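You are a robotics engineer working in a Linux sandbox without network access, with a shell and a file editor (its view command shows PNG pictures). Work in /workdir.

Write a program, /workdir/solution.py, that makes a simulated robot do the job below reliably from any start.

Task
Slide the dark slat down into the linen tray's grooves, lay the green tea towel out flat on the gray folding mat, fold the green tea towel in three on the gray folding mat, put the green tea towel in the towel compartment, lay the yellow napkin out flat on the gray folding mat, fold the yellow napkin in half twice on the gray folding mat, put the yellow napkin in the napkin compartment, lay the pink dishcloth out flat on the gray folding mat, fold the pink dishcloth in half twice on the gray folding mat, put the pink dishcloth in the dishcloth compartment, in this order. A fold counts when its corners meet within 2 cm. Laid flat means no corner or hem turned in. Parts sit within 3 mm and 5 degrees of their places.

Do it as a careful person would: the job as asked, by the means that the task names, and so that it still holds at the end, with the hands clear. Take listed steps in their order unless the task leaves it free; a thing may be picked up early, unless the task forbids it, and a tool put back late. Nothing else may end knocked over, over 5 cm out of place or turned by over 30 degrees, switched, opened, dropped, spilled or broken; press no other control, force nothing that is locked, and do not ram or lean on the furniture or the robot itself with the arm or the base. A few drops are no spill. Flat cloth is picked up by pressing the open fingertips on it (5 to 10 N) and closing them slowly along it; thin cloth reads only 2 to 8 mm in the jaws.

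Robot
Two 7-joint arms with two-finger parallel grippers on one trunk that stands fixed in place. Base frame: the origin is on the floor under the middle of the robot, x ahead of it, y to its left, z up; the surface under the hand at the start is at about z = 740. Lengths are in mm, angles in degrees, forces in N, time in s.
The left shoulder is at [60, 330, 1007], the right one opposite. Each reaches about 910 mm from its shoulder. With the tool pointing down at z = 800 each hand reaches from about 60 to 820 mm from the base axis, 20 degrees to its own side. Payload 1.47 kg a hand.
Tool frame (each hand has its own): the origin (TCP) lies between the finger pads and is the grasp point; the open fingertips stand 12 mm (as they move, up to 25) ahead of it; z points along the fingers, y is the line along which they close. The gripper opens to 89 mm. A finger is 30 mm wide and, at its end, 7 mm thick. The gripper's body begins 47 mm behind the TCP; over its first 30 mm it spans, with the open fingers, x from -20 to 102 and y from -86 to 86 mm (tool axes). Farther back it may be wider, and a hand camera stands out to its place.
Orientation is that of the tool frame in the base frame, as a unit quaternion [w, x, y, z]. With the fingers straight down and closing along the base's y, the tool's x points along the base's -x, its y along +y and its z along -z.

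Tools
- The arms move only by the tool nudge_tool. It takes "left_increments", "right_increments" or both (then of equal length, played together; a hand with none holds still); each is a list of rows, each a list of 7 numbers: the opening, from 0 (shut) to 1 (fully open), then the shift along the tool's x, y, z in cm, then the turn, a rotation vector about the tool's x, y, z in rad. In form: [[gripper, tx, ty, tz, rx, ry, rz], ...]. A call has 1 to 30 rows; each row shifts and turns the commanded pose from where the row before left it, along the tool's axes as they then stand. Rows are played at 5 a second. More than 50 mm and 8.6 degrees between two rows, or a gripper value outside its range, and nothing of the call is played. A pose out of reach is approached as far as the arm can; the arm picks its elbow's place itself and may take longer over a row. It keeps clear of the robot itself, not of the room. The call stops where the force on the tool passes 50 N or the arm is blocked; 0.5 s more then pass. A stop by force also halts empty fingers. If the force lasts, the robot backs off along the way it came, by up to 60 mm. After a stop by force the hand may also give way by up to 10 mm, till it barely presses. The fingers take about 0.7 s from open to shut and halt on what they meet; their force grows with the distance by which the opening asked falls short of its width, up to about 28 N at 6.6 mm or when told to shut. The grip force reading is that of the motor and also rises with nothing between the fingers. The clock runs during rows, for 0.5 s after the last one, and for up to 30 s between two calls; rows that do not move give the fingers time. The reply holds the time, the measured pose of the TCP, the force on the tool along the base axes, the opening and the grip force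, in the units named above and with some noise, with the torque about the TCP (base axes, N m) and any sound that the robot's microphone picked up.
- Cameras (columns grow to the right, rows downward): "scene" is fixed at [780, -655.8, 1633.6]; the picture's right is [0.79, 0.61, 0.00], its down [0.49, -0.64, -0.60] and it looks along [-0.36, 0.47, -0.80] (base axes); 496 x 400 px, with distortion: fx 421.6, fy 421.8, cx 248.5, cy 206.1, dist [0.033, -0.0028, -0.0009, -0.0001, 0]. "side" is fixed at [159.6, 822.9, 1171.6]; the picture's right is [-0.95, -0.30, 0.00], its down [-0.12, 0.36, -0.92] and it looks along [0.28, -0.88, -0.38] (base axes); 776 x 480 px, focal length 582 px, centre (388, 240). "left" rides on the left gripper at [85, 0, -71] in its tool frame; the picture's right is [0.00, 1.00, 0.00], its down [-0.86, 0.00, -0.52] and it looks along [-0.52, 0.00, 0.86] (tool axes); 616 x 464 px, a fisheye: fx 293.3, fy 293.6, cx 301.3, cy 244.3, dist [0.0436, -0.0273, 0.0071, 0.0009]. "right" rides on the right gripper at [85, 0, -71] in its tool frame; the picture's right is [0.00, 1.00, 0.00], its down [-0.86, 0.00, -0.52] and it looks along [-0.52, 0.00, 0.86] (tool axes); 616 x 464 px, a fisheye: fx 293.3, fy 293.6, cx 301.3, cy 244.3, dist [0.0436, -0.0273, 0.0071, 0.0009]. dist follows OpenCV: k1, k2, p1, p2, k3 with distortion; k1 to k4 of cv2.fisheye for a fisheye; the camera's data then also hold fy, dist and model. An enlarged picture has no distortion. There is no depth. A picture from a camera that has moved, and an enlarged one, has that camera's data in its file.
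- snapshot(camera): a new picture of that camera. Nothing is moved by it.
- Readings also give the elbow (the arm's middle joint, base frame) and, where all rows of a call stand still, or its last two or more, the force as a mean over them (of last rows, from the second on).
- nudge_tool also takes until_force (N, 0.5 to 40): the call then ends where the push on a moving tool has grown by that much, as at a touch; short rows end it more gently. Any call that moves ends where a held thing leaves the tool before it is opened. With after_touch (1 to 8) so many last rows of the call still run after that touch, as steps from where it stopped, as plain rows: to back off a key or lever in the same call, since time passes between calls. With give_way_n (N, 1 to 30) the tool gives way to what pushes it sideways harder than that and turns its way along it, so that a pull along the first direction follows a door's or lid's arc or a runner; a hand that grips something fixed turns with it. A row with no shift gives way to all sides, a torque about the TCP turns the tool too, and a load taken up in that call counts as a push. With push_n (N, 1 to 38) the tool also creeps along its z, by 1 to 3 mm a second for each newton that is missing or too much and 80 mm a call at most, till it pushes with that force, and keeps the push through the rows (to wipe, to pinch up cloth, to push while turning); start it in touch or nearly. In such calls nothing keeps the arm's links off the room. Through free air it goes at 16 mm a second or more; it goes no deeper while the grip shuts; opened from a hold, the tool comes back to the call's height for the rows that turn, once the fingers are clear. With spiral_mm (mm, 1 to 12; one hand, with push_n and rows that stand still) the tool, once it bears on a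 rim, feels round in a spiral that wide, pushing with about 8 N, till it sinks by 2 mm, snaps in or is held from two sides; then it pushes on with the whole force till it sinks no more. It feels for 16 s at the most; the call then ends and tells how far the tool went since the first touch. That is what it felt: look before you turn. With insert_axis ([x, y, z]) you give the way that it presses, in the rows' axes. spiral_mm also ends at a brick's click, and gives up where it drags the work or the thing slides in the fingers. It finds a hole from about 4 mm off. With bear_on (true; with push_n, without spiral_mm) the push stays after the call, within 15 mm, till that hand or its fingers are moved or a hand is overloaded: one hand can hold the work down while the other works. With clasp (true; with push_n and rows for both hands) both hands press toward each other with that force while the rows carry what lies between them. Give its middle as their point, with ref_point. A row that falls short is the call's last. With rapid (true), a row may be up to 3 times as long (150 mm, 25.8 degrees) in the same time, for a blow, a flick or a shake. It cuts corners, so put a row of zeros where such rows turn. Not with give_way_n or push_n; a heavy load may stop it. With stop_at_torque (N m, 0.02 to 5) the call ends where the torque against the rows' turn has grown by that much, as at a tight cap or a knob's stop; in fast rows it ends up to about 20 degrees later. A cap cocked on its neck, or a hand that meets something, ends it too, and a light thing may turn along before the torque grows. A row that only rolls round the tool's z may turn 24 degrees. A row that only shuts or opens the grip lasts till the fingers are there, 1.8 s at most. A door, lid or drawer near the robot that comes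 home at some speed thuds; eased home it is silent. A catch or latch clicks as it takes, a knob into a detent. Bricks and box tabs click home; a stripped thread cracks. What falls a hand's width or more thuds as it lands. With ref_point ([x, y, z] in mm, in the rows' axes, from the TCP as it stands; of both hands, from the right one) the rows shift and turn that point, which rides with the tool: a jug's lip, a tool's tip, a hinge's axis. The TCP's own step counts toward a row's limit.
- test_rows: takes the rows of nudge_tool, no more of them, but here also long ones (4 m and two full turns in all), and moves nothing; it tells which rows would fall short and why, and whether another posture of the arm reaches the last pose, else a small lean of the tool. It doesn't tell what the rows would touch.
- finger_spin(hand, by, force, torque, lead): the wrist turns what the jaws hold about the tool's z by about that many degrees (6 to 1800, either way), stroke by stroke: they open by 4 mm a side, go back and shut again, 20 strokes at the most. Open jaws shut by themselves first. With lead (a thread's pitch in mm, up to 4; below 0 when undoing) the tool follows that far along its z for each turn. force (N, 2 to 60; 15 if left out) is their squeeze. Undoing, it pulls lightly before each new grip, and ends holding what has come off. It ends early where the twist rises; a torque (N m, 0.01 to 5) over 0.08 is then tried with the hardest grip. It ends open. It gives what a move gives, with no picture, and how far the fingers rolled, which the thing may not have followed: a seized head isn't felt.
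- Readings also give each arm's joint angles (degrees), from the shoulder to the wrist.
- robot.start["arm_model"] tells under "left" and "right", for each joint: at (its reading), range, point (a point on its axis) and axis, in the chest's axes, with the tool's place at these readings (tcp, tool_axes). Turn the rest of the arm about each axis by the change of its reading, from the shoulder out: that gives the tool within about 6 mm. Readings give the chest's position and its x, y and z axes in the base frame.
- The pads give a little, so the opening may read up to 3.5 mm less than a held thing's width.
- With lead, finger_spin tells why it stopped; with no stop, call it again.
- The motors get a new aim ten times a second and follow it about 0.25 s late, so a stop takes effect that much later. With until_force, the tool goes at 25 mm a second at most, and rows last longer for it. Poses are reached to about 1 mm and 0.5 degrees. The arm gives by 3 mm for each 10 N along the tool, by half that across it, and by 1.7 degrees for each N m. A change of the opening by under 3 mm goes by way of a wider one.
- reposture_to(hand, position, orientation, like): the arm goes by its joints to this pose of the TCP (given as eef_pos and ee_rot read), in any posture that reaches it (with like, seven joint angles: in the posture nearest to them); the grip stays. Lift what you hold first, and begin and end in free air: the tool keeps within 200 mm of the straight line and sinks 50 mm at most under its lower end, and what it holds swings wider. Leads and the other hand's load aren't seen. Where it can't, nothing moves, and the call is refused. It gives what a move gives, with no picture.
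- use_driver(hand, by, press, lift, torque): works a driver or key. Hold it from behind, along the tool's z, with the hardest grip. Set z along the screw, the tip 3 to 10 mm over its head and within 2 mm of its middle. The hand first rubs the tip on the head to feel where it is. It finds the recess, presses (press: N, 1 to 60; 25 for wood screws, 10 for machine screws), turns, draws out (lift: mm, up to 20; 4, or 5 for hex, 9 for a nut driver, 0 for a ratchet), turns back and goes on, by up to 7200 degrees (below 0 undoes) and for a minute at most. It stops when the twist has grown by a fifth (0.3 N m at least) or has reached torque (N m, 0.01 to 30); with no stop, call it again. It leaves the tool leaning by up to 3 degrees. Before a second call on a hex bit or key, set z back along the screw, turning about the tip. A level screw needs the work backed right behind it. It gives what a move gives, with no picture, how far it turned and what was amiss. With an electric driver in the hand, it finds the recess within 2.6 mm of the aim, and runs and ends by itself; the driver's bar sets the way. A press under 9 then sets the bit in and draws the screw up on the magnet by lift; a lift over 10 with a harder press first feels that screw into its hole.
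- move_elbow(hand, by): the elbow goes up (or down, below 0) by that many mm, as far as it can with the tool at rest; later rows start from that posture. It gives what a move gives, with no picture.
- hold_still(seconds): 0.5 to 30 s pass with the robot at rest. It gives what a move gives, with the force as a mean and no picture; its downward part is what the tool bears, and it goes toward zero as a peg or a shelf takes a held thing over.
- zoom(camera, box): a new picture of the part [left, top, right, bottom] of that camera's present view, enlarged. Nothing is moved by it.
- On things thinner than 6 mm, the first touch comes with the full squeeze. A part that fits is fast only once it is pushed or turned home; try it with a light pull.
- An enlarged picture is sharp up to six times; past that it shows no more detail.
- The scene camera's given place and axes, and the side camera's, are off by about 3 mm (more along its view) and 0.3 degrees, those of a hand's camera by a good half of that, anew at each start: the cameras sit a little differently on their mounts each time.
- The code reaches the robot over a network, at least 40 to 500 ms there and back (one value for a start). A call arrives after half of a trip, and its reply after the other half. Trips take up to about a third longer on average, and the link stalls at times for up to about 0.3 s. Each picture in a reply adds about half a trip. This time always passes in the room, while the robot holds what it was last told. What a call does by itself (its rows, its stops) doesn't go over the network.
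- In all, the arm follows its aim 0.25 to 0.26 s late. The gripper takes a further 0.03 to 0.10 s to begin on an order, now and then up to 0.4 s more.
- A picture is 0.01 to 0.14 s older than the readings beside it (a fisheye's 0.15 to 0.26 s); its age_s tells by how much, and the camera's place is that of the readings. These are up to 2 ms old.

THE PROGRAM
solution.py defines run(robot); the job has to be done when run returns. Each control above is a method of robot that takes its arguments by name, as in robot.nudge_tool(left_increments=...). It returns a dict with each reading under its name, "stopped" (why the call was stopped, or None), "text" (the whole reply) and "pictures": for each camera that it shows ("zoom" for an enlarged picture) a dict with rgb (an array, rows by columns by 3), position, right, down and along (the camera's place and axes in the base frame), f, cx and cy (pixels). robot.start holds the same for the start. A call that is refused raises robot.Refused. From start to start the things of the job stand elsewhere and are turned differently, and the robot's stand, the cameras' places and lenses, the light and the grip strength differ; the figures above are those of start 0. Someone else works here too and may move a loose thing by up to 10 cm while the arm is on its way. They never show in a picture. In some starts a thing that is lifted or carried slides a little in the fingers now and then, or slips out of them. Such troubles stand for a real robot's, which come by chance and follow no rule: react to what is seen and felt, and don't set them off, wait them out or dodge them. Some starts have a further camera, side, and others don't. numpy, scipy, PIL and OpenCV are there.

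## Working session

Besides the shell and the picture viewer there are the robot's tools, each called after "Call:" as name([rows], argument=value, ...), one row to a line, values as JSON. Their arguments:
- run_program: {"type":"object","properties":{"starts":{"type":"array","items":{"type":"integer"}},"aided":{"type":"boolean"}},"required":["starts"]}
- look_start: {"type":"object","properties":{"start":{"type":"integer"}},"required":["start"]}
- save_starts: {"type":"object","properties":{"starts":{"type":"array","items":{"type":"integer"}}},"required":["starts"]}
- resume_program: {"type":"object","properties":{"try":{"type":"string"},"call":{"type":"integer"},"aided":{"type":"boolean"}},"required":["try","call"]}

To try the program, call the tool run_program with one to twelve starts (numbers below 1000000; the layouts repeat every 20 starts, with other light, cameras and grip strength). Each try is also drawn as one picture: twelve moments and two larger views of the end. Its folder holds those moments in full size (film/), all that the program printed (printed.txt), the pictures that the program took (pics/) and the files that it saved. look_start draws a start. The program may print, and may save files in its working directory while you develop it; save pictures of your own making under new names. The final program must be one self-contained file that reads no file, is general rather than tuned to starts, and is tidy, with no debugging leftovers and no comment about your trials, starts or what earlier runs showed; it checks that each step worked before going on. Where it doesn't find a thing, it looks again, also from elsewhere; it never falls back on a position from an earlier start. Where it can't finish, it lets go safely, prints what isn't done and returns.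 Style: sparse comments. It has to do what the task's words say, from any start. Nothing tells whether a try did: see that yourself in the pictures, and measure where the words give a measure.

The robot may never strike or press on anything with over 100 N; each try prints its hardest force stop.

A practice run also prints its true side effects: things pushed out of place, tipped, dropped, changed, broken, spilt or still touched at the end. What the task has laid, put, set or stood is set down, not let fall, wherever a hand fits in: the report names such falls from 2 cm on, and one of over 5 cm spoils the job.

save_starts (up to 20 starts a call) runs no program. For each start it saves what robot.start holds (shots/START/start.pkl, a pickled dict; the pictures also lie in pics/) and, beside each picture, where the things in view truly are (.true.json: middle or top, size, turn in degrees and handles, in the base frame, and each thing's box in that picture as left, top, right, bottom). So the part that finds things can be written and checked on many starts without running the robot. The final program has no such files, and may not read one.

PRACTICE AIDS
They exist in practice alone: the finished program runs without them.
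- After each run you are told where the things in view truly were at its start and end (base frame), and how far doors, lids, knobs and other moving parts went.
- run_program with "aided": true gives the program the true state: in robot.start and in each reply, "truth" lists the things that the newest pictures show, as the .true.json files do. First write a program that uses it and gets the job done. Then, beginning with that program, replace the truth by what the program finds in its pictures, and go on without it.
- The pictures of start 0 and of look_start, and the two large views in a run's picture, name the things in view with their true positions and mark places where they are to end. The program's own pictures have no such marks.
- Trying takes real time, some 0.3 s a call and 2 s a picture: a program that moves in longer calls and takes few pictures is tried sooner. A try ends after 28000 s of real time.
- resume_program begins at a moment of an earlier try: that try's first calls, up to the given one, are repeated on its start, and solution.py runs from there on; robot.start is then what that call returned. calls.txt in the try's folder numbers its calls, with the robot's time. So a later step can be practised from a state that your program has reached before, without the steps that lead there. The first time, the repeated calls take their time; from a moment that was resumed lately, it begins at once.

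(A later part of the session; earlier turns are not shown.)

View /tmp/o.png

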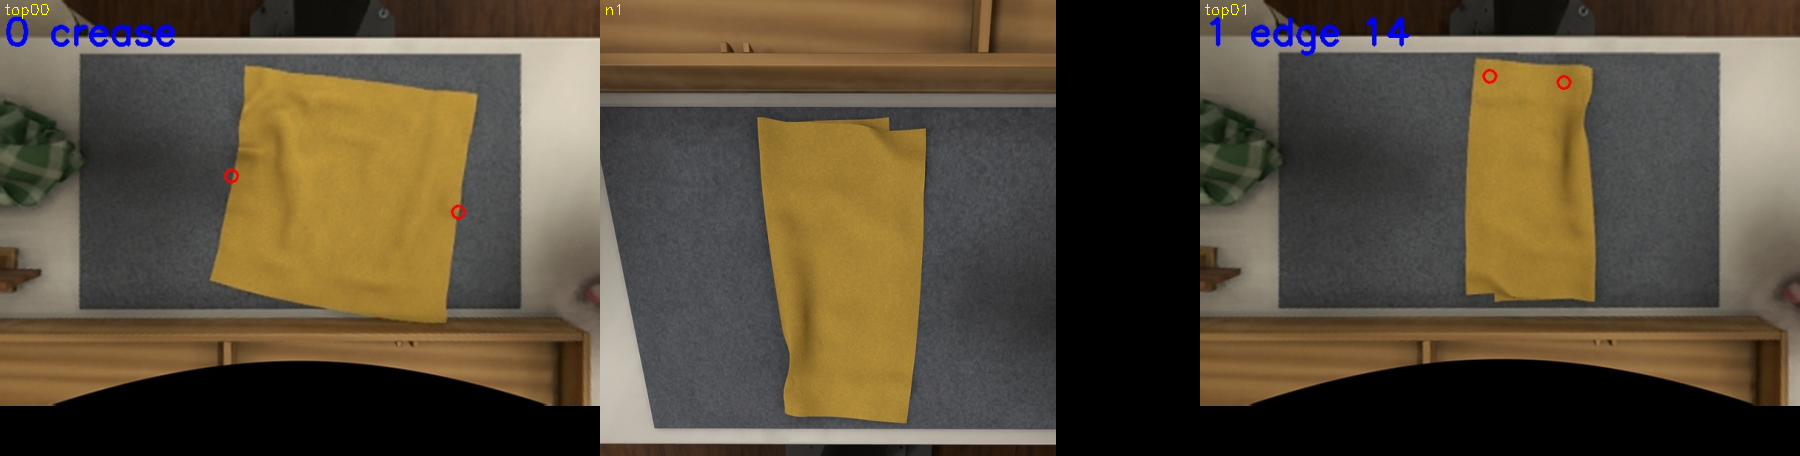

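```bash
cd /workdir; ls; wc -l dev/p*.py; cat dev/p1_rig.py
```

```text
__pycache__
dev
dev_016
dev_017
dev_018
dev_028
exp
pics
runs
shots
solution.py
start0
  261 dev/p1_rig.py
  299 dev/p2_see.py
  128 dev/p3_hold.py
  143 dev/p4_bench.py
  344 dev/p5_slat.py
  100 dev/p6_fingers.py
  429 dev/p7_cloth.py
   28 dev/p8_run.py
   29 dev/pairs.py
 1761 total
import itertools
import math
from typing import NamedTuple

import cv2
import numpy as np
from scipy import ndimage, optimize
from scipy.spatial.transform import Rotation

HANDS = ("left", "right")
SIDE = {"left": 1, "right": -1}
OTHER = {"left": "right", "right": "left"}
SHOULDER = {"left": np.array([60.0, 330.0, 1007.0]), "right": np.array([60.0, -330.0, 1007.0])}
FULL_OPEN = 89.0
TIP = 24.3  # shut fingertips ahead of the TCP
TABLE_Z = 740.0
MAT_Z = 743.0
TRAY_FLOOR = 746.0
RIM_Z = 782.0
MAT_SIZE = (290.0, 500.0, 3.0)
TRAY_SIZE = (192.0, 714.0, 42.0)
SLAT_SIZE = (174.0, 8.0, 50.0)
WALL = 8.0
CLOTHS = {"green": (416.0, 270.0), "yellow": (260.0, 260.0), "pink": (256.0, 256.0)}


def unit(v):
    v = np.asarray(v, float)
    return v / (np.linalg.norm(v) + 1e-12)


def heading(degrees):
    return np.array([math.cos(math.radians(degrees)), math.sin(math.radians(degrees))])


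def bearing(v):
    return math.degrees(math.atan2(v[1], v[0]))


def perp(v):
    return np.array([-v[1], v[0]])


def dist(a, b):
    return float(np.linalg.norm(np.subtract(a, b)))


def wrap(degrees, period=360.0):
    return (degrees + period / 2) % period - period / 2


def tip_lead(width):
    """How much farther the fingertips stand out at this opening than when shut."""
    return math.sqrt(55.0 ** 2 - (width / 2 - 9.0) ** 2) - 54.26


class Pose(NamedTuple):
    """Place of the shut fingertips, turn about the vertical, lean of the fingers, opening."""
    x: float
    y: float
    z: float
    yaw: float
    lx: float = 0.0
    ly: float = 0.0
    w: float = 0.0

    @property
    def xy(self):
        return np.array([self.x, self.y])

    @property
    def lean(self):
        return np.array([self.lx, self.ly])

    def but(self, xy=None, lean=None, up=0.0, **fields):
        if xy is not None:
            fields.update(x=xy[0], y=xy[1])
        if lean is not None:
            fields.update(lx=lean[0], ly=lean[1])
        fields["z"] = fields.get("z", self.z) + up
        return self._replace(**fields)

    def frame(self):
        c, s = heading(self.yaw)
        axes = cv2.Rodrigues(np.radians([self.ly, -self.lx, 0.0]))[0] @ [[-c, -s, 0], [-s, c, 0], [0, 0, -1]]
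        return np.array(self[:3]) - TIP * axes[:, 2], axes


def pose_of(tcp, axes, width, near_yaw):
    z = axes[:, 2]
    lean = unit(z[:2]) * math.degrees(math.acos(np.clip(-z[2], -1, 1)))
    upright = Rotation.from_rotvec([-lean[1], lean[0], 0.0], degrees=True).as_matrix() @ axes
    yaw = near_yaw + wrap(bearing(-upright[:, 0]) - near_yaw)
    return Pose(*(tcp + TIP * z), yaw, *lean, width)


def stretch_of(hand, pose):
    """Distance from the shoulder to the wrist at this pose."""
    tcp, axes = pose.frame()
    z = axes[:, 2]
    flange = tcp - 247.0 * z - SHOULDER[hand]
    along = flange @ z
    return math.hypot(along, np.linalg.norm(flange - along * z) - 76.0)


def reaching(hand, pose, axis=None):
    """The pose, leaning (only along axis, if given) so that the arm is neither overstretched nor doubled up."""
    away = unit(pose.xy - SHOULDER[hand][:2])
    if axis is not None:
        away = axis * np.sign(axis @ away)
    for _ in range(24):
        stretch = stretch_of(hand, pose)
        if stretch > 632:
            pose = pose.but(lean=pose.lean + 2 * away)
        elif stretch < 238 and pose.lean @ away > -23:
            pose = pose.but(lean=pose.lean - 2 * away)
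        else:
            break
    return pose


def wrist_turn(hand, xy, yaw):
    """Roughly how far the last joint is from its middle, with the fingers pointing down."""
    return yaw - SIDE[hand] * 180.0 - bearing(np.subtract(xy, SHOULDER[hand][:2]))


class Setback(Exception):
    """A step went wrong in a way that a new look and a new try may mend."""


class Rig:
    """Moves the hands through waypoints and keeps their commanded poses."""

    def __init__(self, robot):
        self.robot = robot
        self.last = robot.start
        self.aim = {}
        for h in HANDS:
            yaw = SIDE[h] * self.last[h + "_joint angles"][6] - wrist_turn(h, self.last[h + "_eef_pos"][:2], 0.0)
            self.aim[h] = Pose(0, 0, 0, yaw, w=self.width(h))
            self.aim[h] = self.measured(h)

    def width(self, hand):
        return self.last[hand + "_width"]

    def force(self, hand):
        return np.array(self.last.get(hand + "_mean force", self.last[hand + "_force"]), float)

    def measured(self, hand):
        w, x, y, z = self.last[hand + "_ee_rot"]
        return pose_of(np.array(self.last[hand + "_eef_pos"], float),
                       Rotation.from_quat([x, y, z, w]).as_matrix(), self.aim[hand].w, self.aim[hand].yaw)

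    def plan(self, paths, step, turn, least):
        """Cuts the waypoints into poses, one a row, in step for both hands."""
        chain = {h: [self.aim[h]] for h in paths}
        for i in range(max(map(len, paths.values()))):
            ends = {h: (np.array(chain[h][-1], float), np.array(p[min(i, len(p) - 1)], float))
                    for h, p in paths.items()}
            pace = step[i] if isinstance(step, (list, tuple)) else step
            count = least
            for a, b in ends.values():
                swing = abs(b[3] - a[3]) + dist(a[4:6], b[4:6])
                shift = dist(a[:3], b[:3]) + TIP * math.radians(dist(a[4:6], b[4:6]))
                count = max(count, math.ceil(shift / pace), math.ceil(swing / turn))
            for h, (a, b) in ends.items():
                chain[h] += [Pose(*(a + (b - a) * k / count)) for k in range(1, count + 1)]
        return chain

    @staticmethod
    def rows(chain):
        frames = [p.frame() for p in chain]
        return [[float(np.clip(p.w / FULL_OPEN, 0, 1)), *(r0.T @ (p1 - p0) / 10).tolist(),
                 *Rotation.from_matrix(r0.T @ r1).as_rotvec().tolist()]
                for p, (p0, r0), (p1, r1) in zip(chain[1:], frames, frames[1:])]

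    def move(self, paths, step=45.0, turn=8.0, least=1, rest=0, **options):
        """Plays waypoints (a pose or a list for each hand); gives the reason if it ended early."""
        paths = {h: [reaching(h, q) for q in ([p] if isinstance(p, Pose) else p)] for h, p in paths.items()}
        chain = {h: c + c[-1:] * rest for h, c in self.plan(paths, step, turn, least).items()}
        for first in range(0, len(next(iter(chain.values()))) - 1, 30):
            part = {h: c[first:first + 31] for h, c in chain.items()}
            self.last = self.robot.nudge_tool(**{h + "_increments": self.rows(c) for h, c in part.items()}, **options)
            why = self.last["stopped"]
            self.aim.update({h: c[-1] for h, c in part.items()})
            if not why and self.astray(part):
                self.trace(part, "astray")  # DEV
                self.last = self.robot.hold_still(seconds=0.6)
                if self.astray(part):
                    self.trace(part, "astray")  # DEV
                    self.aim.update({h: self.measured(h) for h in part if np.linalg.norm(self.force(h)) < 6})
                    return "a hand could not get to its place"
            self.trace(part, why)  # DEV
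            if why:
                for h, c in part.items():
                    self.aim[h] = self.on_path(h, c) if "row's line" in why else self.measured(h)
                return why
        return None

    def on_path(self, hand, chain):
        steps = np.linspace(np.array(chain[:-1], float), np.array(chain[1:], float), 30).reshape(-1, 7)
        return Pose(*steps[np.argmin(np.linalg.norm(steps[:, :3] - self.measured(hand)[:3], axis=1))])

    def astray(self, hands):
        return any(dist(self.measured(h)[:3], self.aim[h][:3]) > 14
                   or abs(self.measured(h).yaw - self.aim[h].yaw) > 6 for h in hands)

    def tidy_arm(self, hand):
        """Brings an elbow that has swung far round back to the top."""
        if abs(self.last[hand + "_joint angles"][2]) < 95:
            return
        p = self.aim[hand]
        tcp, axes = p.frame()
        x, y, z, w = Rotation.from_matrix(axes).as_quat()
        like = [-SIDE[hand] * bearing(p.xy - SHOULDER[hand][:2]), -20, 0, 130, 0, 70,
                SIDE[hand] * wrist_turn(hand, p.xy, p.yaw)]
        try:
            self.last = self.robot.reposture_to(hand=hand, position=tcp.tolist(), orientation=[w, x, y, z], like=like)
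        except self.robot.Refused as e:
            log("REFUSED", e)  # DEV
            return
        self.trace({hand: [p]}, "reposture")  # DEV
        if self.astray([hand]):
            self.aim[hand] = self.measured(hand)

    def go(self, paths, **how):
        why = self.move(paths, **how)
        if why:
            raise Setback(why)

    def reach(self, hand, pose, step):
        """An exact move through free air: what the arm falls short is made up."""
        for _ in range(3):
            self.go({hand: pose}, step=step, rest=1)
            self.aim[hand] = pose.but(**dict(zip("xyz", self.measured(hand))))
            if dist(self.aim[hand][:3], pose[:3]) < 0.9:
                break

    def travel(self, paths, rest=0):
        """A quick move of empty hands through free air."""
        self.go(paths, step=70.0, turn=20.0, rest=rest, rapid=True)
        for h in paths if rest else ():
            aim, seen = np.array(self.aim[h]), np.array(self.measured(h))
            if dist(aim[:3], seen[:3]) > 2.5 or dist(aim[3:6], seen[3:6]) > 0.7:
                self.aim[h] = Pose(*(aim + 0.8 * (seen - aim)))

    def snapshot(self, camera):
        return self.robot.snapshot(camera=camera)["pictures"][camera]

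    def trace(self, part, why):  # DEV
        r = self.last  # DEV
        out = []  # DEV
        for h, c in part.items():  # DEV
            m = self.measured(h)  # DEV
            out.append("%s %s err %s F %s w %.1f q %s" % (h[0], np.round(c[-1]).astype(int).tolist(), np.round(np.subtract(m[:4], c[-1][:4]), 1).tolist(), self.force(h).round(1).tolist(), self.width(h), np.round(r[h + "_joint angles"]).astype(int).tolist()))  # DEV
        log("  %.1f n%d" % (r["time_s"], len(c) - 1), " | ".join(out), (why or "") and "STOP " + why + " // " + " / ".join(l for l in r["text"].split("\n") if not l.startswith(("left_", "right_", "chest", "time"))))  # DEV


def log(*a):  # DEV
    LOG.write(" ".join(str(x) for x in a) + "\n"); LOG.flush()  # DEV
LOG = open("log.txt", "w")  # DEV
```

```bash
cd /workdir; cat dev/p6_fingers.py dev/p7_cloth.py
```

```text
class Fingers:
    """Ways to take hold of cloth on the bench and to let go of it."""

    def __init__(self, bench):
        self.bench, self.rig = bench, bench.rig

    def lowered(self, pose, cloth):
        return pose.but(z=self.bench.floor(pose.xy) + tip_lead(pose.w) + sag(pose) + cloth)

    def press(self, low, force, hover=True):
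        """Sets the fingertips down; gives the poses at which they press with that force."""
        rig = self.rig
        if hover:
            for h in set(HANDS) - set(low):
                if dist(rig.aim[h][:3], self.bench.parked(h)[:3]) > 130:
                    rig.travel({h: self.bench.parked(h)})
            rig.travel({h: p.but(up=90) for h, p in low.items()})
        rig.go({h: [p.but(up=12), p.but(up=-0.5)] for h, p in low.items()}, step=[45, 6], rest=2)
        for _ in range(4):
            light = [h for h in low if rig.force(h)[2] < 2]
            if not light:
                break
            rig.go({h: rig.aim[h].but(up=-2 * (h in light)) for h in low}, rest=2)
        log("PRESS", [(h, round(rig.force(h)[2], 1)) for h in low])  # DEV
        return {h: rig.aim[h].but(up=0.3 * (rig.force(h)[2] - force)) for h in low}

    def pinch(self, grips, layers=1, pushes=None, force=9):
        """Gathers the cloth into a ridge; with `pushes`, one finger stays put and the other shoves the cloth to it."""
        rig = self.rig
        steps = max(4, math.ceil(max(p.w for p in grips.values()) / 10))
        low = {h: self.lowered(p, (layers + 1) / 2) for h, p in self.bench.off_tray(grips).items()}

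        def closing(h, p, k):
            shut, last = min(k / steps, 1), k > steps
            shift = pushes[h] * (p.w / 2 * shut + 1.2 * last) if pushes else heading(p.yaw) * 1.5 * (k % 2)
            return p.but(xy=p.xy + shift, w=p.w * (1 - (k - 1) / steps),
                         up=tip_lead(p.w * (1 - shut)) - tip_lead(p.w) + 0.8 * last)

        for attempt in range(2):
            down = self.press(low, force, hover=not attempt)
            rig.go({h: [closing(h, p, k) for k in range(1, steps + 2)] for h, p in down.items()}, rest=1)
            log("PINCH", [(h, rig.width(h)) for h in low])  # DEV
            low = {h: p.but(w=p.w + 10, xy=p.xy + (pushes[h] * 12 if pushes else 0))
                   for h, p in low.items() if rig.width(h) < 0.7}
            if not low:
                return
            low = self.bench.off_tray(low)
            rig.go({h: [rig.aim[h].but(up=12), p.but(up=12)] for h, p in low.items()}, rest=1)
        raise Setback("the fingers closed on nothing")

    def check(self, hands):
        if min(self.rig.width(h) for h in hands) < 0.6:
            raise Setback("the cloth slipped out")

    def smooth_open(self, strokes, opening, layers=1):
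        """Presses the ridge down and opens; with a stroke of length 1, one finger stays put and the other wipes."""
        rig = self.rig
        down = {h: self.lowered(rig.aim[h], layers - 1) for h in strokes}
        rig.go(down, step=5, rest=2)
        paths, steps = {}, max(5, math.ceil(opening / 10))
        for h, p in down.items():
            spare = layers - 1 + 0.3 * (rig.force(h)[2] - 6)
            path = [self.lowered(p.but(xy=p.xy + strokes[h] * w / 2, w=w), spare)
                    for w in np.linspace(0, opening, steps + 1)]
            end = path[-1].but(xy=path[-1].xy + strokes[h] * 1.5)
            paths[h] = [q.but(w=before.w) for before, q in zip(path, path[1:])] + [end, end.but(up=15), end.but(up=80)]
        rig.go(paths)

    def trimmed(self, hand):
        """The commanded pose, shifted by what the arm falls short of it."""
        aim = self.rig.aim[hand]
        return aim.but(**dict(zip("xyz", 2 * np.array(aim[:3]) - self.rig.measured(hand)[:3])))

    def tip_over(self, hands, way, layers):
        """Opens just above the cloth and moves on, so that the ridge falls that way and becomes the crease."""
        strokes = (2, 0, 12), (8, 0, 24), (20, 0, 24), (36, 2, 24), (39, 20, 24), (36, 80, 24)
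        paths = {}
        for h in hands:
            p, short = self.rig.aim[h], min(self.trimmed(h).z - self.rig.aim[h].z, 4)
            paths[h] = [self.lowered(p.but(xy=p.xy + heading(way) * on, w=w), 3 + 1.5 * layers + up + 0.7 * short)
                        for on, up, w in strokes]
        self.rig.go(paths)

    def roll_out(self, hands, way, opening, stroke):
        """Opens the leaning fingers and sweeps the lower one under the ridge, which rolls out to the edge."""
        ahead, opened = heading(way), {}
        for h in hands:
            p = self.rig.aim[h]
            level, rise = heading(p.lean @ ahead) * opening / 2
            opened[h] = p.but(xy=p.xy + ahead * level, up=rise, w=opening)
        self.rig.go(opened, least=2, rest=1)
        self.rig.go({h: [p.but(xy=p.xy + ahead * stroke, up=up) for up in (1, 70)] for h, p in opened.items()}, step=[10, 35])

    def rub(self, hand, grip, shifts):
        """Draws the cloth along under the pressing fingertips."""
        down = self.press(self.bench.off_tray({hand: self.lowered(grip, 2.0)}), 7)[hand]
        path = [self.bench.off_tray({hand: down.but(xy=down.xy + shift)})[hand] for shift in shifts]
        self.rig.go({hand: [down, *path, path[-1].but(up=12), path[-1].but(up=80)]}, step=[9] * (len(path) + 2) + [45])


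class Cloth:
    """One cloth's way from its heap over the mat into its compartment."""
    RIDGE = 56.0  # cloth gathered for a crease
    FLAP, SWEEP = 12.0, 10.0  # cloth left outside a pinch on a hem, and the inward sweep that turns it out
    PLEAT, HEM = 36.0, 15.0  # cloth gathered along a hem, and how far from the hem
    BITE, DRAG = 48.0, 8.0  # cloth gathered across a layered edge, and how far letting go draws it on

    def __init__(self, bench, name):
        self.bench, self.rig, self.mat, self.name = bench, bench.rig, bench.mat, name
        self.fingers = Fingers(bench)
        self.length, self.width = CLOTHS[name]
        self.oblong = self.length > self.width
        self.size = CLOTHS[name]  # as measured when it lay flat
        self.place = None  # where to look for it
        self.let_go = None  # where the two hands last let go of it
        self.areas = []  # what it covered before each lay with two hands since it was last trailed
        self.mends, self.rubbed = 0, False  # lays that left it nearly flat; whether a corner was rubbed since

    def put_away(self):
        """Works till the cloth lies folded in its compartment; every step is checked and redone if need be."""
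        steps = [self.fold_in_three, self.stow] if self.oblong else [self.halve, self.quarter, self.stow]
        done, setbacks = None, 0
        for _ in range(60):
            try:
                shape = self.look()
                done = next((n for n in ((0,) if done is None else (done + 1, done, 0))
                             if (self.is_stowed(shape) if n == len(steps) else self.is_folded(shape, n))), None)
                log("STATE", self.name, done, round(self.rig.last["time_s"]))  # DEV
                if done == len(steps):
                    self.save("STOWED")  # DEV
                    return True
                if self.rig.last["time_s"] > DEV_LIMIT: break  # DEV
                if done is not None: self.close_up(shape)  # DEV
                if done == 0:
                    self.size = sorted(shape.quad.lengths.reshape(2, 2).mean(0))[::-1]
                    self.mends, self.areas, self.let_go = 0, [], None
                (self.flatten if done is None else steps[done])(shape)
                setbacks = 0
            except Setback as e:
                log("SETBACK", e); print(round(self.rig.last["time_s"]), self.name, str(e)[:70])  # DEV
                self.put_down()
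                setbacks += 1
                if setbacks == 6:
                    break
        return False

    def look(self):
        bench, rig = self.bench, self.rig
        for attempt in range(4):
            if self.place is None:
                bench.overview(attempt)
                masks = [(plan.cloth_mask(self.name), plan) for plan in bench.plans]
                mask, plan = max(masks, key=lambda m: m[0].sum())
                if not mask.any():
                    continue
                self.place = plan.place(ndimage.center_of_mass(mask))
            hand = "left" if self.place[1] > 60 else "right"
            rig.travel({hand: bench.above(hand, self.place), OTHER[hand]: bench.parked(OTHER[hand])}, rest=1)
            view = bench.view(hand)
            for h in HANDS:
                rig.tidy_arm(h)
            plan = Plan(view, self.place + [30, 0], (460, 680), MAT_Z + 2)
            mask = plan.cloth_mask(self.name)
            self.shot = plan, hand, view[0]  # DEV
            if not mask.any():
                self.place = None
                continue
            shape = Shape(plan, mask)
            log("LOOK", self.name, "area", shape.area, shape.whole, shape.quad.lengths.round(), "misfit %.1f" % shape.quad.misfit, shape.quad.gaps[:, 0].round(), shape.quad.centre.round(), "yaw %.0f" % wrap(bearing(shape.quad.sides[0]), 90))  # DEV
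            if shape.whole and dist(shape.centre, self.place) < 190 or attempt > 1:
                bench.recheck_tray(view)
                return shape
            self.place = shape.centre
        raise Setback("the cloth is not in sight")

    def excess(self, shape, length, width):
        """By how much the outline's four sides are longer than they should be."""
        sides = shape.quad.lengths
        return np.roll(sides, int(sides[0] + sides[2] < sides[1] + sides[3])) - sorted((length, width))[::-1] * 2

    def is_full(self, shape):
        excess = self.excess(shape, self.length, self.width)
        scale = np.clip(max(excess[::2].mean(), excess[1::2].mean()), -3, 3)
        return excess.min() > scale - 9 and excess.max() < 15 and shape.area > 0.92 * self.length * self.width

    def is_flat(self, shape):
        return self.is_full(shape) and shape.quad.misfit < (10 + self.mends if self.mends < 4 else 22)

    def off_mat(self, shape):
        return (np.abs(self.mat.local(shape.quad.corners)) - np.array(MAT_SIZE[:2]) / 2).max(0)

    def folded_size(self, folds):
        return (self.size[0] / 3, self.size[1]) if self.oblong else (np.mean(self.size) / 2, np.mean(self.size) / folds)

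    def is_folded(self, shape, folds):
        """Layers that miss each other make the outline larger than a true fold's."""
        if not folds:
            return self.is_flat(shape) and self.off_mat(shape).max() < 10
        excess = self.excess(shape, *self.folded_size(folds))
        log("EXCESS", folds, excess.round(1))  # DEV
        return shape.quad.misfit < 13 and excess.min() > -14 and (excess < [12 if folds > 1 else 18, 12] * 2).all()

    def is_stowed(self, shape):
        excess = self.excess(shape, *self.folded_size(2))
        log("EXCESS stow", excess.round(1))  # DEV
        return shape.quad.misfit < 14 and excess.min() > -19 and excess.max() < 17 \
            and self.bench.compartment(self.name).covers(shape.line, 4).all()

    def put_down(self):
        """Lays on the mat whatever still hangs from a hand, and frees the hands."""
        rig = self.rig
        self.let_go = None
        holding = [h for h in HANDS if rig.aim[h].w < 1 and rig.width(h) > 0.6 and rig.aim[h].z > RIM_Z + 15]
        try:
            if holding:
                return self.trail_from(max(holding, key=lambda h: rig.aim[h].x))
        except Setback:
            for h in holding:
                rig.move({h: rig.aim[h].but(xy=self.mat.xy, z=MAT_Z + 60)} if rig.width(h) > 0.6 else {h: rig.aim[h]})
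        self.bench.withdraw()

    # Laying flat

    def flatten(self, shape):
        self.place = self.mat.xy
        gaps, share = shape.quad.gaps[:, 0], shape.area / (self.length * self.width)
        if self.is_full(shape) and 10 < gaps.max() < 24 and not self.rubbed:
            self.rubbed = True
            return self.turn_out(shape, shape.quad.corners[np.argmax(gaps)], gaps.max())
        self.mends += share > 0.88
        stuck = len(self.areas) > 1 and share < min(1.05 * max(self.areas[-2:]), 0.8) \
            and self.areas[-1] < 1.05 * self.areas[-2]
        pair = None
        if not stuck and self.mat.covers(shape.centre, 20):
            pair = self.best_pair(shape, [*self.pair_options(shape, share), *self.side_options(shape, share)])
        self.let_go, self.rubbed, self.areas = None, False, self.areas + [share] if pair else []
        self.lay_by_pair(*pair) if pair else self.drag(shape)

    def turn_out(self, shape, corner, gap):
        """Rubs a corner in and out again, which unrolls a tip that lies under it or on it."""
        inward = heading(self.mat.yaw + 45 + 90 * math.floor((bearing(shape.centre - corner) - self.mat.yaw) / 90))
        spot = corner + inward * (gap + 7)
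        hold = easiest([Hold({hand: spot}, bearing(-inward)) for hand in HANDS], [], False)
        self.save("rub %.0f" % gap, [spot])  # DEV
        (hand, grip), = hold.grips(4, level=False).items()
        self.fingers.rub(hand, grip, [inward * (2 * gap + 10), -inward * 3])

    def finger_room(self, shape, pose):
        """How far the open fingers stay from everything but this cloth."""
        ridge = heading(pose.yaw)
        prints = np.array([pose.xy + ridge * a + perp(ridge) * b * (pose.w / 2 + 8)
                           for a in (-15, 0, 15) for b in (-1, 0, 1)])
        if self.bench.tray.covers(pose.xy):
            return 10.0 if any(box.covers(prints, -7).all() for box in self.bench.compartments()) else -50.0
        return min(shape.plan.sample(shape.room, prints).min(), 5 - self.bench.overlap(pose))

    def drag(self, shape):
        """Picks the cloth up by its best corner and trails it onto the mat."""
        spots = [(0.25 + t.squareness, t.at + t.inward * (18 + self.FLAP), -t.inward) for t in shape.tips]
        for i in range(0, len(shape.line), 40):
            out = -perp(unit(shape.line[(i + 12) % len(shape.line)] - shape.line[i - 12]))
            spots.append((0.0, shape.line[i] - out * 28, out))
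        options = []
        for (worth, spot, out), hand in itertools.product(spots, HANDS):
            hold = Hold({hand: spot}, bearing(out))
            strain = hold.suit([])
            if strain < math.inf and self.mat.local(spot)[0] > -155:
                crowded = max(8 - self.finger_room(shape, hold.grips(36)[hand]), 0)
                options.append((worth - strain / 100 - crowded / 8 + SIDE[hand] * (spot[1] - self.mat.xy[1]) / 2000, hold))
        if not options:
            raise Setback("the cloth is out of reach")
        hold = max(options, key=lambda option: option[0])[1]
        self.save("drag", hold.spots.values())  # DEV
        self.fingers.pinch(hold.grips(36))
        self.rig.go(hold.poses(hold.centre, MAT_Z + 0.6 * math.hypot(self.length, self.width), hold.way))
        self.trail(hold)

    def trail_from(self, hand):
< truncated lines 281-305 >
... / 2 + self.FLAP) + perp(edge) * (1 - 2 * k) * self.HEM, bearing(edge)
        return tip.at + unit(tip.inward + 0.5 * toward) * (24 + self.FLAP), bearing(toward)

    def held_before(self, spots):
        return self.let_go is not None and all(np.linalg.norm(self.let_go - s, axis=1).min() < 55 for s in spots)

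    def pair_options(self, shape, share):
        """Pairs of pinches: worth, spots, bearings to close along and, if they seem to span a hem, its outer side."""
        diagonal = math.hypot(self.length, self.width)
        for a, b in itertools.permutations(shape.tips, 2):
            chord, span = unit(b.at - a.at), dist(a.at, b.at)
            spots, along = zip(self.spot_at(a, chord), self.spot_at(b, -chord))
            again = self.held_before(spots)
            k, short = int(np.argmax(np.dot(a.edges, chord))), 1 - span / self.length
            skew = wrap(bearing(a.edges[k]) - bearing(chord))
            fit = math.exp(-(short / (0.2 if short > 0 else 0.09)) ** 2 - (skew / 24) ** 2)
            mate = b.squareness * (np.dot(b.edges, -chord).max() > 0.85)
            out, worth = perp(chord) * (2 * k - 1), a.squareness * fit * (1.4 + 0.8 * mate) * (0.25 if again else 1)
            if self.oblong and worth > 0.2 and share < 0.8:
                worth *= np.clip(0.35 + 3.5 * shape.weave(a.at, b.at, -out), 0.3, 1.3)
            yield worth, spots, along, bearing(out)
            if span > 0.68 * diagonal and not again:
                # Off the diagonal, so that a square's other two corners do not come to lie on each other.
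                k = int(np.argmax(a.runs))
                aside = 0 if self.oblong or a.squareness < 0.3 else min(a.runs[k] - 10, 75)
                if aside > 35:
                    spots = a.at + a.edges[k] * aside + perp(a.edges[k]) * (1 - 2 * k) * 20, spots[1]
                yield 0.2 + 0.35 * span / diagonal + 0.1 * a.squareness + aside / 1000, spots, along, None

    def side_options(self, shape, share):
        """Pairs of pinches at the ends of the long sides of a cloth that is nearly flat."""
        for corner, side, gaps in zip(shape.quad.corners, shape.quad.sides, shape.quad.gaps):
            along, inward = unit(side), perp(unit(side))
            hem = (shape.line[np.abs((shape.line - corner) @ inward - self.HEM) < 8] - corner) @ along
            if share > 0.78 and len(hem) and abs(np.ptp(hem) - self.length + 15) < 35 and np.median(gaps) < 6:
                inset = self.PLEAT / 2 + self.FLAP
                spots = [corner + inward * self.HEM + along * end for end in (hem.min() + inset, hem.max() - inset)]
                worth = (1.1 - min(gaps.max(), 40) / 150) * (0.4 if self.held_before(spots) else 1)
                yield worth, spots, [bearing(along)] * 2, bearing(-inward)

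    def best_pair(self, shape, options):
        best, choice = 0.25, None
        for worth, spots, along, out in sorted(options, key=lambda option: -option[0])[:8]:
            if worth < best or self.mat.local(spots)[:, 0].min() < -150 or dist(*spots) < 145:
                continue
            for hold in Hold.pairs(spots, out or 0.0, along):
                hold = hold if out is not None else Hold(hold.spots, hold.line - 90, dict(zip(HANDS, [hold.line] * 2)))
                way = self.mat.yaw + 90 + hold.flip
                value = worth - hold.suit([(centre, way) for centre in self.course(hold, way, out is not None)]) / 200
                if value > best and min(self.finger_room(shape, p) for p in hold.grips(self.PLEAT).values()) > -12:
                    best, choice = value, (hold, way, out is not None)
        if choice: self.save("%.1f %d %s" % (best, choice[1], "hem" if choice[2] else "diag"), choice[0].spots.values())  # DEV
        return choice

    def course(self, hold, way, hem):
        """Where the held line starts and ends when the cloth is laid across the mat."""
        half, front = MAT_SIZE[0] / 2, self.width / 2 - self.HEM if hem else 85
        x, y = 8 if self.oblong else 3, np.clip(MAT_SIZE[1] / 2 - hold.gap / 2 - 55, 0, 60)
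        if abs(wrap(way - self.mat.yaw)) < 90:
            return self.mat.at(-half - 40, y)[:2], self.mat.at(x + front, y)[:2]
        return self.mat.at(half + 39, y)[:2], self.mat.at(x - front, y)[:2]

    def stretch(self, hold, centre, z, way, limit):
        """Moves the hands apart till the cloth between them is taut."""
        taut = self.rig.move(hold.poses(centre, z, way, gap=max(limit, hold.gap + 20)), step=6, until_force=2.5)
        hold.gap = dist(self.rig.aim["left"].xy, self.rig.aim["right"].xy) - 3
        log("STRETCH", round(hold.gap), bool(taut), self.rig.width("left"), self.rig.width("right"))  # DEV
        self.fingers.check(HANDS)

    def lay_by_pair(self, hold, way, hem):
        """Lifts the cloth by two points, stretches it and draws it across the mat."""
        rig, grips = self.rig, hold.grips(self.PLEAT)
        self.fingers.pinch(grips, pushes={h: hold.inward(h, p) for h, p in grips.items()} if hold.gap > 168 else None)
        hold.gap = dist(rig.aim["left"].xy, rig.aim["right"].xy) - 4
        z, centre = MAT_Z + self.width, self.mat.at(-6, np.clip(self.mat.local(hold.centre)[1], 0, 60))[:2]
        rig.go(track(hold.poses(hold.centre, MAT_Z + 70, hold.way), hold.poses(centre, z, way)))
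        self.fingers.check(HANDS)
        self.stretch(hold, centre, z, way, math.hypot(self.length, self.width) - 60)
        if hold.gap > self.length - 2 * self.FLAP - 36:
            hem, way, hold.flip = False, self.mat.yaw, -90
        start, end = self.course(hold, way, hem)
        ahead, hang = heading(way), self.width - 25
        at = lambda centre, height, **how: hold.poses(centre, MAT_Z + height, way, **how)
        if ahead @ self.mat.axes[:2, 0] > 0:
            entry = at(start, hang + 25, lean=-25 * ahead), at(start, hang - 35, lean=-25 * ahead)
        else:
            entry = at(start, hang + 60), at(start + ahead * 15, hang - 10)
        self.lay(hold, entry, end, way, self.SWEEP)
        self.let_go = np.array([rig.aim[h].xy for h in HANDS])
        self.spread(hold, 1 + 2 * self.SWEEP / (self.PLEAT + 6))

    def spread(self, hold, stroke=1.0, layers=1):
        """Lets go of a hem with both hands, wiping it outward."""
        self.fingers.smooth_open({h: -stroke * hold.inward(h, self.rig.aim[h]) for h in HANDS}, self.PLEAT + 6, layers)

    def entry(self, hold, start, way, hang):
        """Two stages that bring the low end of hanging cloth down on the mat, trailing."""
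        return (hold.poses(start, MAT_Z + hang + 22, way),
                hold.poses(start + heading(way) * min(70, hang / 2), MAT_Z + hang - min(30, hang / 6), way))

    def lay(self, hold, entry, end, way, sweep=0.0):
        """Draws hanging cloth down onto the mat, its low end first; a last sweep inward turns the corners out."""
        self.rig.go(entry[0], rest=1)
        self.fingers.check(hold.hands)
        low = lambda height, gap: {h: p.but(up=sag(p))
                                   for h, p in hold.poses(end, MAT_Z + height, way, gap, level=True).items()}
        last = [low(9 + sweep, None), low(5, hold.gap - 2 * sweep)] if sweep else [low(7, None)]
        self.rig.go(track(entry[1], hold.poses(end - heading(way) * 35, MAT_Z + 30 + sweep, way), *last),
                    step=[35, 40, 20, 7])

    # Folding and stowing

    def crease_hold(self, shape, way, share, goals):
        """Two pinches on the line across the cloth that lies that share of it from its back."""
        c = shape.quad.facing(way)
        a, b = c[3] + (c[0] - c[3]) * share, c[2] + (c[1] - c[2]) * share
        along = unit(b - a)
        self.save("crease", [a, b])  # DEV
        return easiest(Hold.pairs([a + along * 20, b - along * 20], bearing(-perp(along))), goals)

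    def fold_in_three(self, shape):
        """Carries the line a third from the back to the front edge; the cloth falls into three layers."""
        way = self.mat.yaw + 90
        c = shape.quad.facing(way)
        front, third = (c[0] + c[1]) / 2, (dist(c[0], c[3]) + dist(c[1], c[2])) / 6
        hold = self.crease_hold(shape, way, 0.339, [(front, way)])
        ahead, ridge = heading(hold.way), 44.0
        rise = third - ridge / 2
        crease = hold.centre + ahead * third
        at = lambda centre, height: hold.poses(centre, MAT_Z + height, hold.way)
        self.fingers.pinch(hold.grips(ridge))
        self.rig.go(track(at(hold.centre + ahead * 25, 60), at(crease - ahead * 20, rise + 12),
                          at(crease + ahead * 10, rise + 12)), rest=1)
        self.fingers.check(HANDS)
        self.rig.go(track(at(crease + ahead * rise * 0.5, rise * 0.8), at(crease + ahead * rise * 0.85, rise * 0.4),
                          at(front - ahead * (ridge / 2 + 4), 8)), step=25, rest=1)
        self.fingers.tip_over(HANDS, hold.way, 3)

    def halve(self, shape):
        """Lifts the cloth by its middle line, so that the halves hang together, and lays it down again."""
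        way, hang = self.mat.yaw + 90, (self.length - self.RIDGE) / 2
        end = self.mat.at(3, 45)[:2] + heading(way) * (hang - self.length / 4)
        start = end - heading(way) * (hang + 60)
        hold = self.crease_hold(shape, self.mat.yaw, 0.5, [(start, way), (end, way)])
        at = lambda back, height, lean: hold.poses(end - heading(way) * back, MAT_Z + height, way, lean=-lean * heading(way))
        self.fingers.pinch(hold.grips(self.RIDGE))
        self.rig.go(hold.poses(hold.centre, MAT_Z + self.length / 2 + 10, hold.way))
        entry = self.entry(hold, start, way, hang)
        self.rig.go(entry[0], rest=1)
        self.fingers.check(HANDS)
        self.rig.go(track(entry[1], at(35, 28, 20), at(0, 9, 30)), step=[35, 40, 15], rest=1)
        self.fingers.tip_over(HANDS, way, 2)

    def take_edge(self, shape, side, hands, layers, goal):
        """Shoves an edge into a ridge, which catches every layer, and peels the cloth up by it."""
        aside = 42 * (len(hands) - 1)
        edge, out, length = shape.edge(side, aside + 16)
        play = float(np.clip(self.mat.room(edge, out) - 7, -8, 5))
        opening, hang = self.BITE + play, length - self.BITE
        spots = [edge - out * (self.BITE - opening / 2) + perp(out) * k * aside for k in (1, -1)]
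        hold = easiest(Hold.pairs(spots, bearing(out)) if aside else [Hold({hands[0]: spots[0]}, bearing(out))], [goal])
        self.save("edge %.0f" % self.mat.room(edge, out), hold.spots.values())  # DEV
        self.fingers.pinch(hold.grips(opening, 2.0 + layers), layers, {h: -out for h in hands}, VAR["fs"])
        self.rig.go(hold.poses(hold.centre - out * hang * 0.75, MAT_Z + hang * 0.8 + 20, hold.way))
        return hold, hang

    def lower_end(self, guess, way):
        """The middle and the bearing of the strip's end that lies on the mat, as a holding hand sees it."""
        plan = Plan(self.bench.view("right"), guess, (120, 240), MAT_Z + 2)
        axes = np.array([heading(way), heading(way + 90)])
        along, across = axes @ (plan.place(np.argwhere(plan.cloth_mask(self.name))) - guess).T
        cv2.imwrite("lower%02d.jpg" % len(SAVED), np.clip(plan.rgb, 0, 255).astype(np.uint8)[:, :, ::-1])  # DEV
        if len(along) < 2500:
            raise Setback("the strip did not lie down")
        sides = np.percentile(across[along > along.max() - 45], (1, 99))
        ends = [along[np.abs(across - side) < 8].max(initial=-60) for side in sides + [20, -20]]
        turn = np.clip(-bearing([np.ptp(sides) - 40, ends[1] - ends[0]]), -8, 8)
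        log("LOWER", np.round(ends), np.round(sides), round(turn))  # DEV
        return guess + [np.mean(ends), sides.mean()] @ axes, way + turn

    def quarter(self, shape):
        """Hangs the strip from one end, lays its lower half down backward and brings the held end over it."""
        way, free_end = self.mat.yaw + 180, self.mat.at(-70, 70)[:2]
        hold, hang = self.take_edge(shape, way, HANDS, 2, (free_end, way))
        reach, laid = self.BITE + self.DRAG, self.length / 2 + 30
        at = lambda back, height, lean=0.0: hold.poses(free_end - heading(way) * back, MAT_Z + height, way,
                                                       lean=lean * heading(way))
        self.rig.go(at(-35, hang + 20), rest=2)
        self.fingers.check(HANDS)
        self.rig.go(track(at(35, hang - 30), at(laid, hang - laid + 6), at(laid - 30, 62)), step=[25, 35, 25], rest=1)
        free_end, way = self.lower_end(free_end, way)
        self.rig.go(track(at(reach + 40, 55, 15), at(reach + 10, 30, 30), at(reach, 12, 40)), step=20, rest=1)
        self.fingers.roll_out(HANDS, way, 30, VAR["stroke"])

    def stow(self, shape):
        """Takes the folded cloth by an edge and draws it over the rim into its compartment."""
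        box = self.bench.compartment(self.name)
        hand = "left" if box.xy[1] > 60 else "right"
        if self.oblong:
            side, way, wall, layers, lean = self.mat.yaw + 180, box.yaw + 90, box.size[1] / 2, 3, 35
        else:
            side, way, wall, layers, lean = self.mat.yaw, box.yaw, box.size[0] / 2, 4, 22
        hold, hang = self.take_edge(shape, side, [hand], layers, (box.xy, way))
        ahead, top = heading(way), RIM_Z + hang + 25
        at = lambda along, z, lean=0.0: hold.poses(box.xy + ahead * along, z, way, lean=lean * ahead)
        start, end = -wall - WALL - 8, (hang - self.BITE - self.DRAG) / 2
        self.rig.go(track(hold.poses(self.rig.aim[hand].xy, top, hold.way), at(start, top)), rest=1)
        self.fingers.check(hold.hands)
        self.place = box.xy
        self.rig.go(track(at(start, top - 48), at(start + 0.65 * hang, RIM_Z + 0.6 * hang - 10),
                          at(end - 30, RIM_Z + 14, lean / 2), at(end, TRAY_FLOOR + 12, lean)), step=25, rest=1)
        self.fingers.roll_out([hand], way, 26, 12)

    def save(self, text, spots=()):  # DEV
        plan = self.shot[0]; im = np.clip(plan.rgb, 0, 255).astype(np.uint8)[:, :, ::-1].copy()  # DEV
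        for q in spots: cv2.circle(im, tuple(int(v) for v in plan.cell(q)[::-1]), 7, (0, 0, 255), 2)  # DEV
        cv2.putText(im, "%d %s" % (len(SAVED), text), (5, 50), 0, 1.4, (255, 0, 0), 3)  # DEV
        cv2.imwrite("top%02d.jpg" % len(SAVED), im); log("SAVE", len(SAVED), text); SAVED.append(text)  # DEV
        if text == "STOWED": self.close_up(None)  # DEV

    def close_up(self, shape):  # DEV
        if shape is not None and shape.area > 0.6 * self.length * self.width: return  # DEV
        at = self.place if shape is None else shape.centre; u, v = project(self.shot[2], [*at, 745]); r = 125 if self.oblong or shape is not None and shape.area > 0.35 * self.length * self.width else 85  # DEV
        z = self.rig.robot.zoom(camera=self.shot[1], box=[int(max(u - r, 0)), int(max(v - r, 0)), int(u + r), int(v + r)])["pictures"]["zoom"]  # DEV
        cv2.imwrite("near%02d_%s.jpg" % (len(SAVED), "end" if shape is None else "fold"), z["rgb"][:, :, ::-1])  # DEV
```

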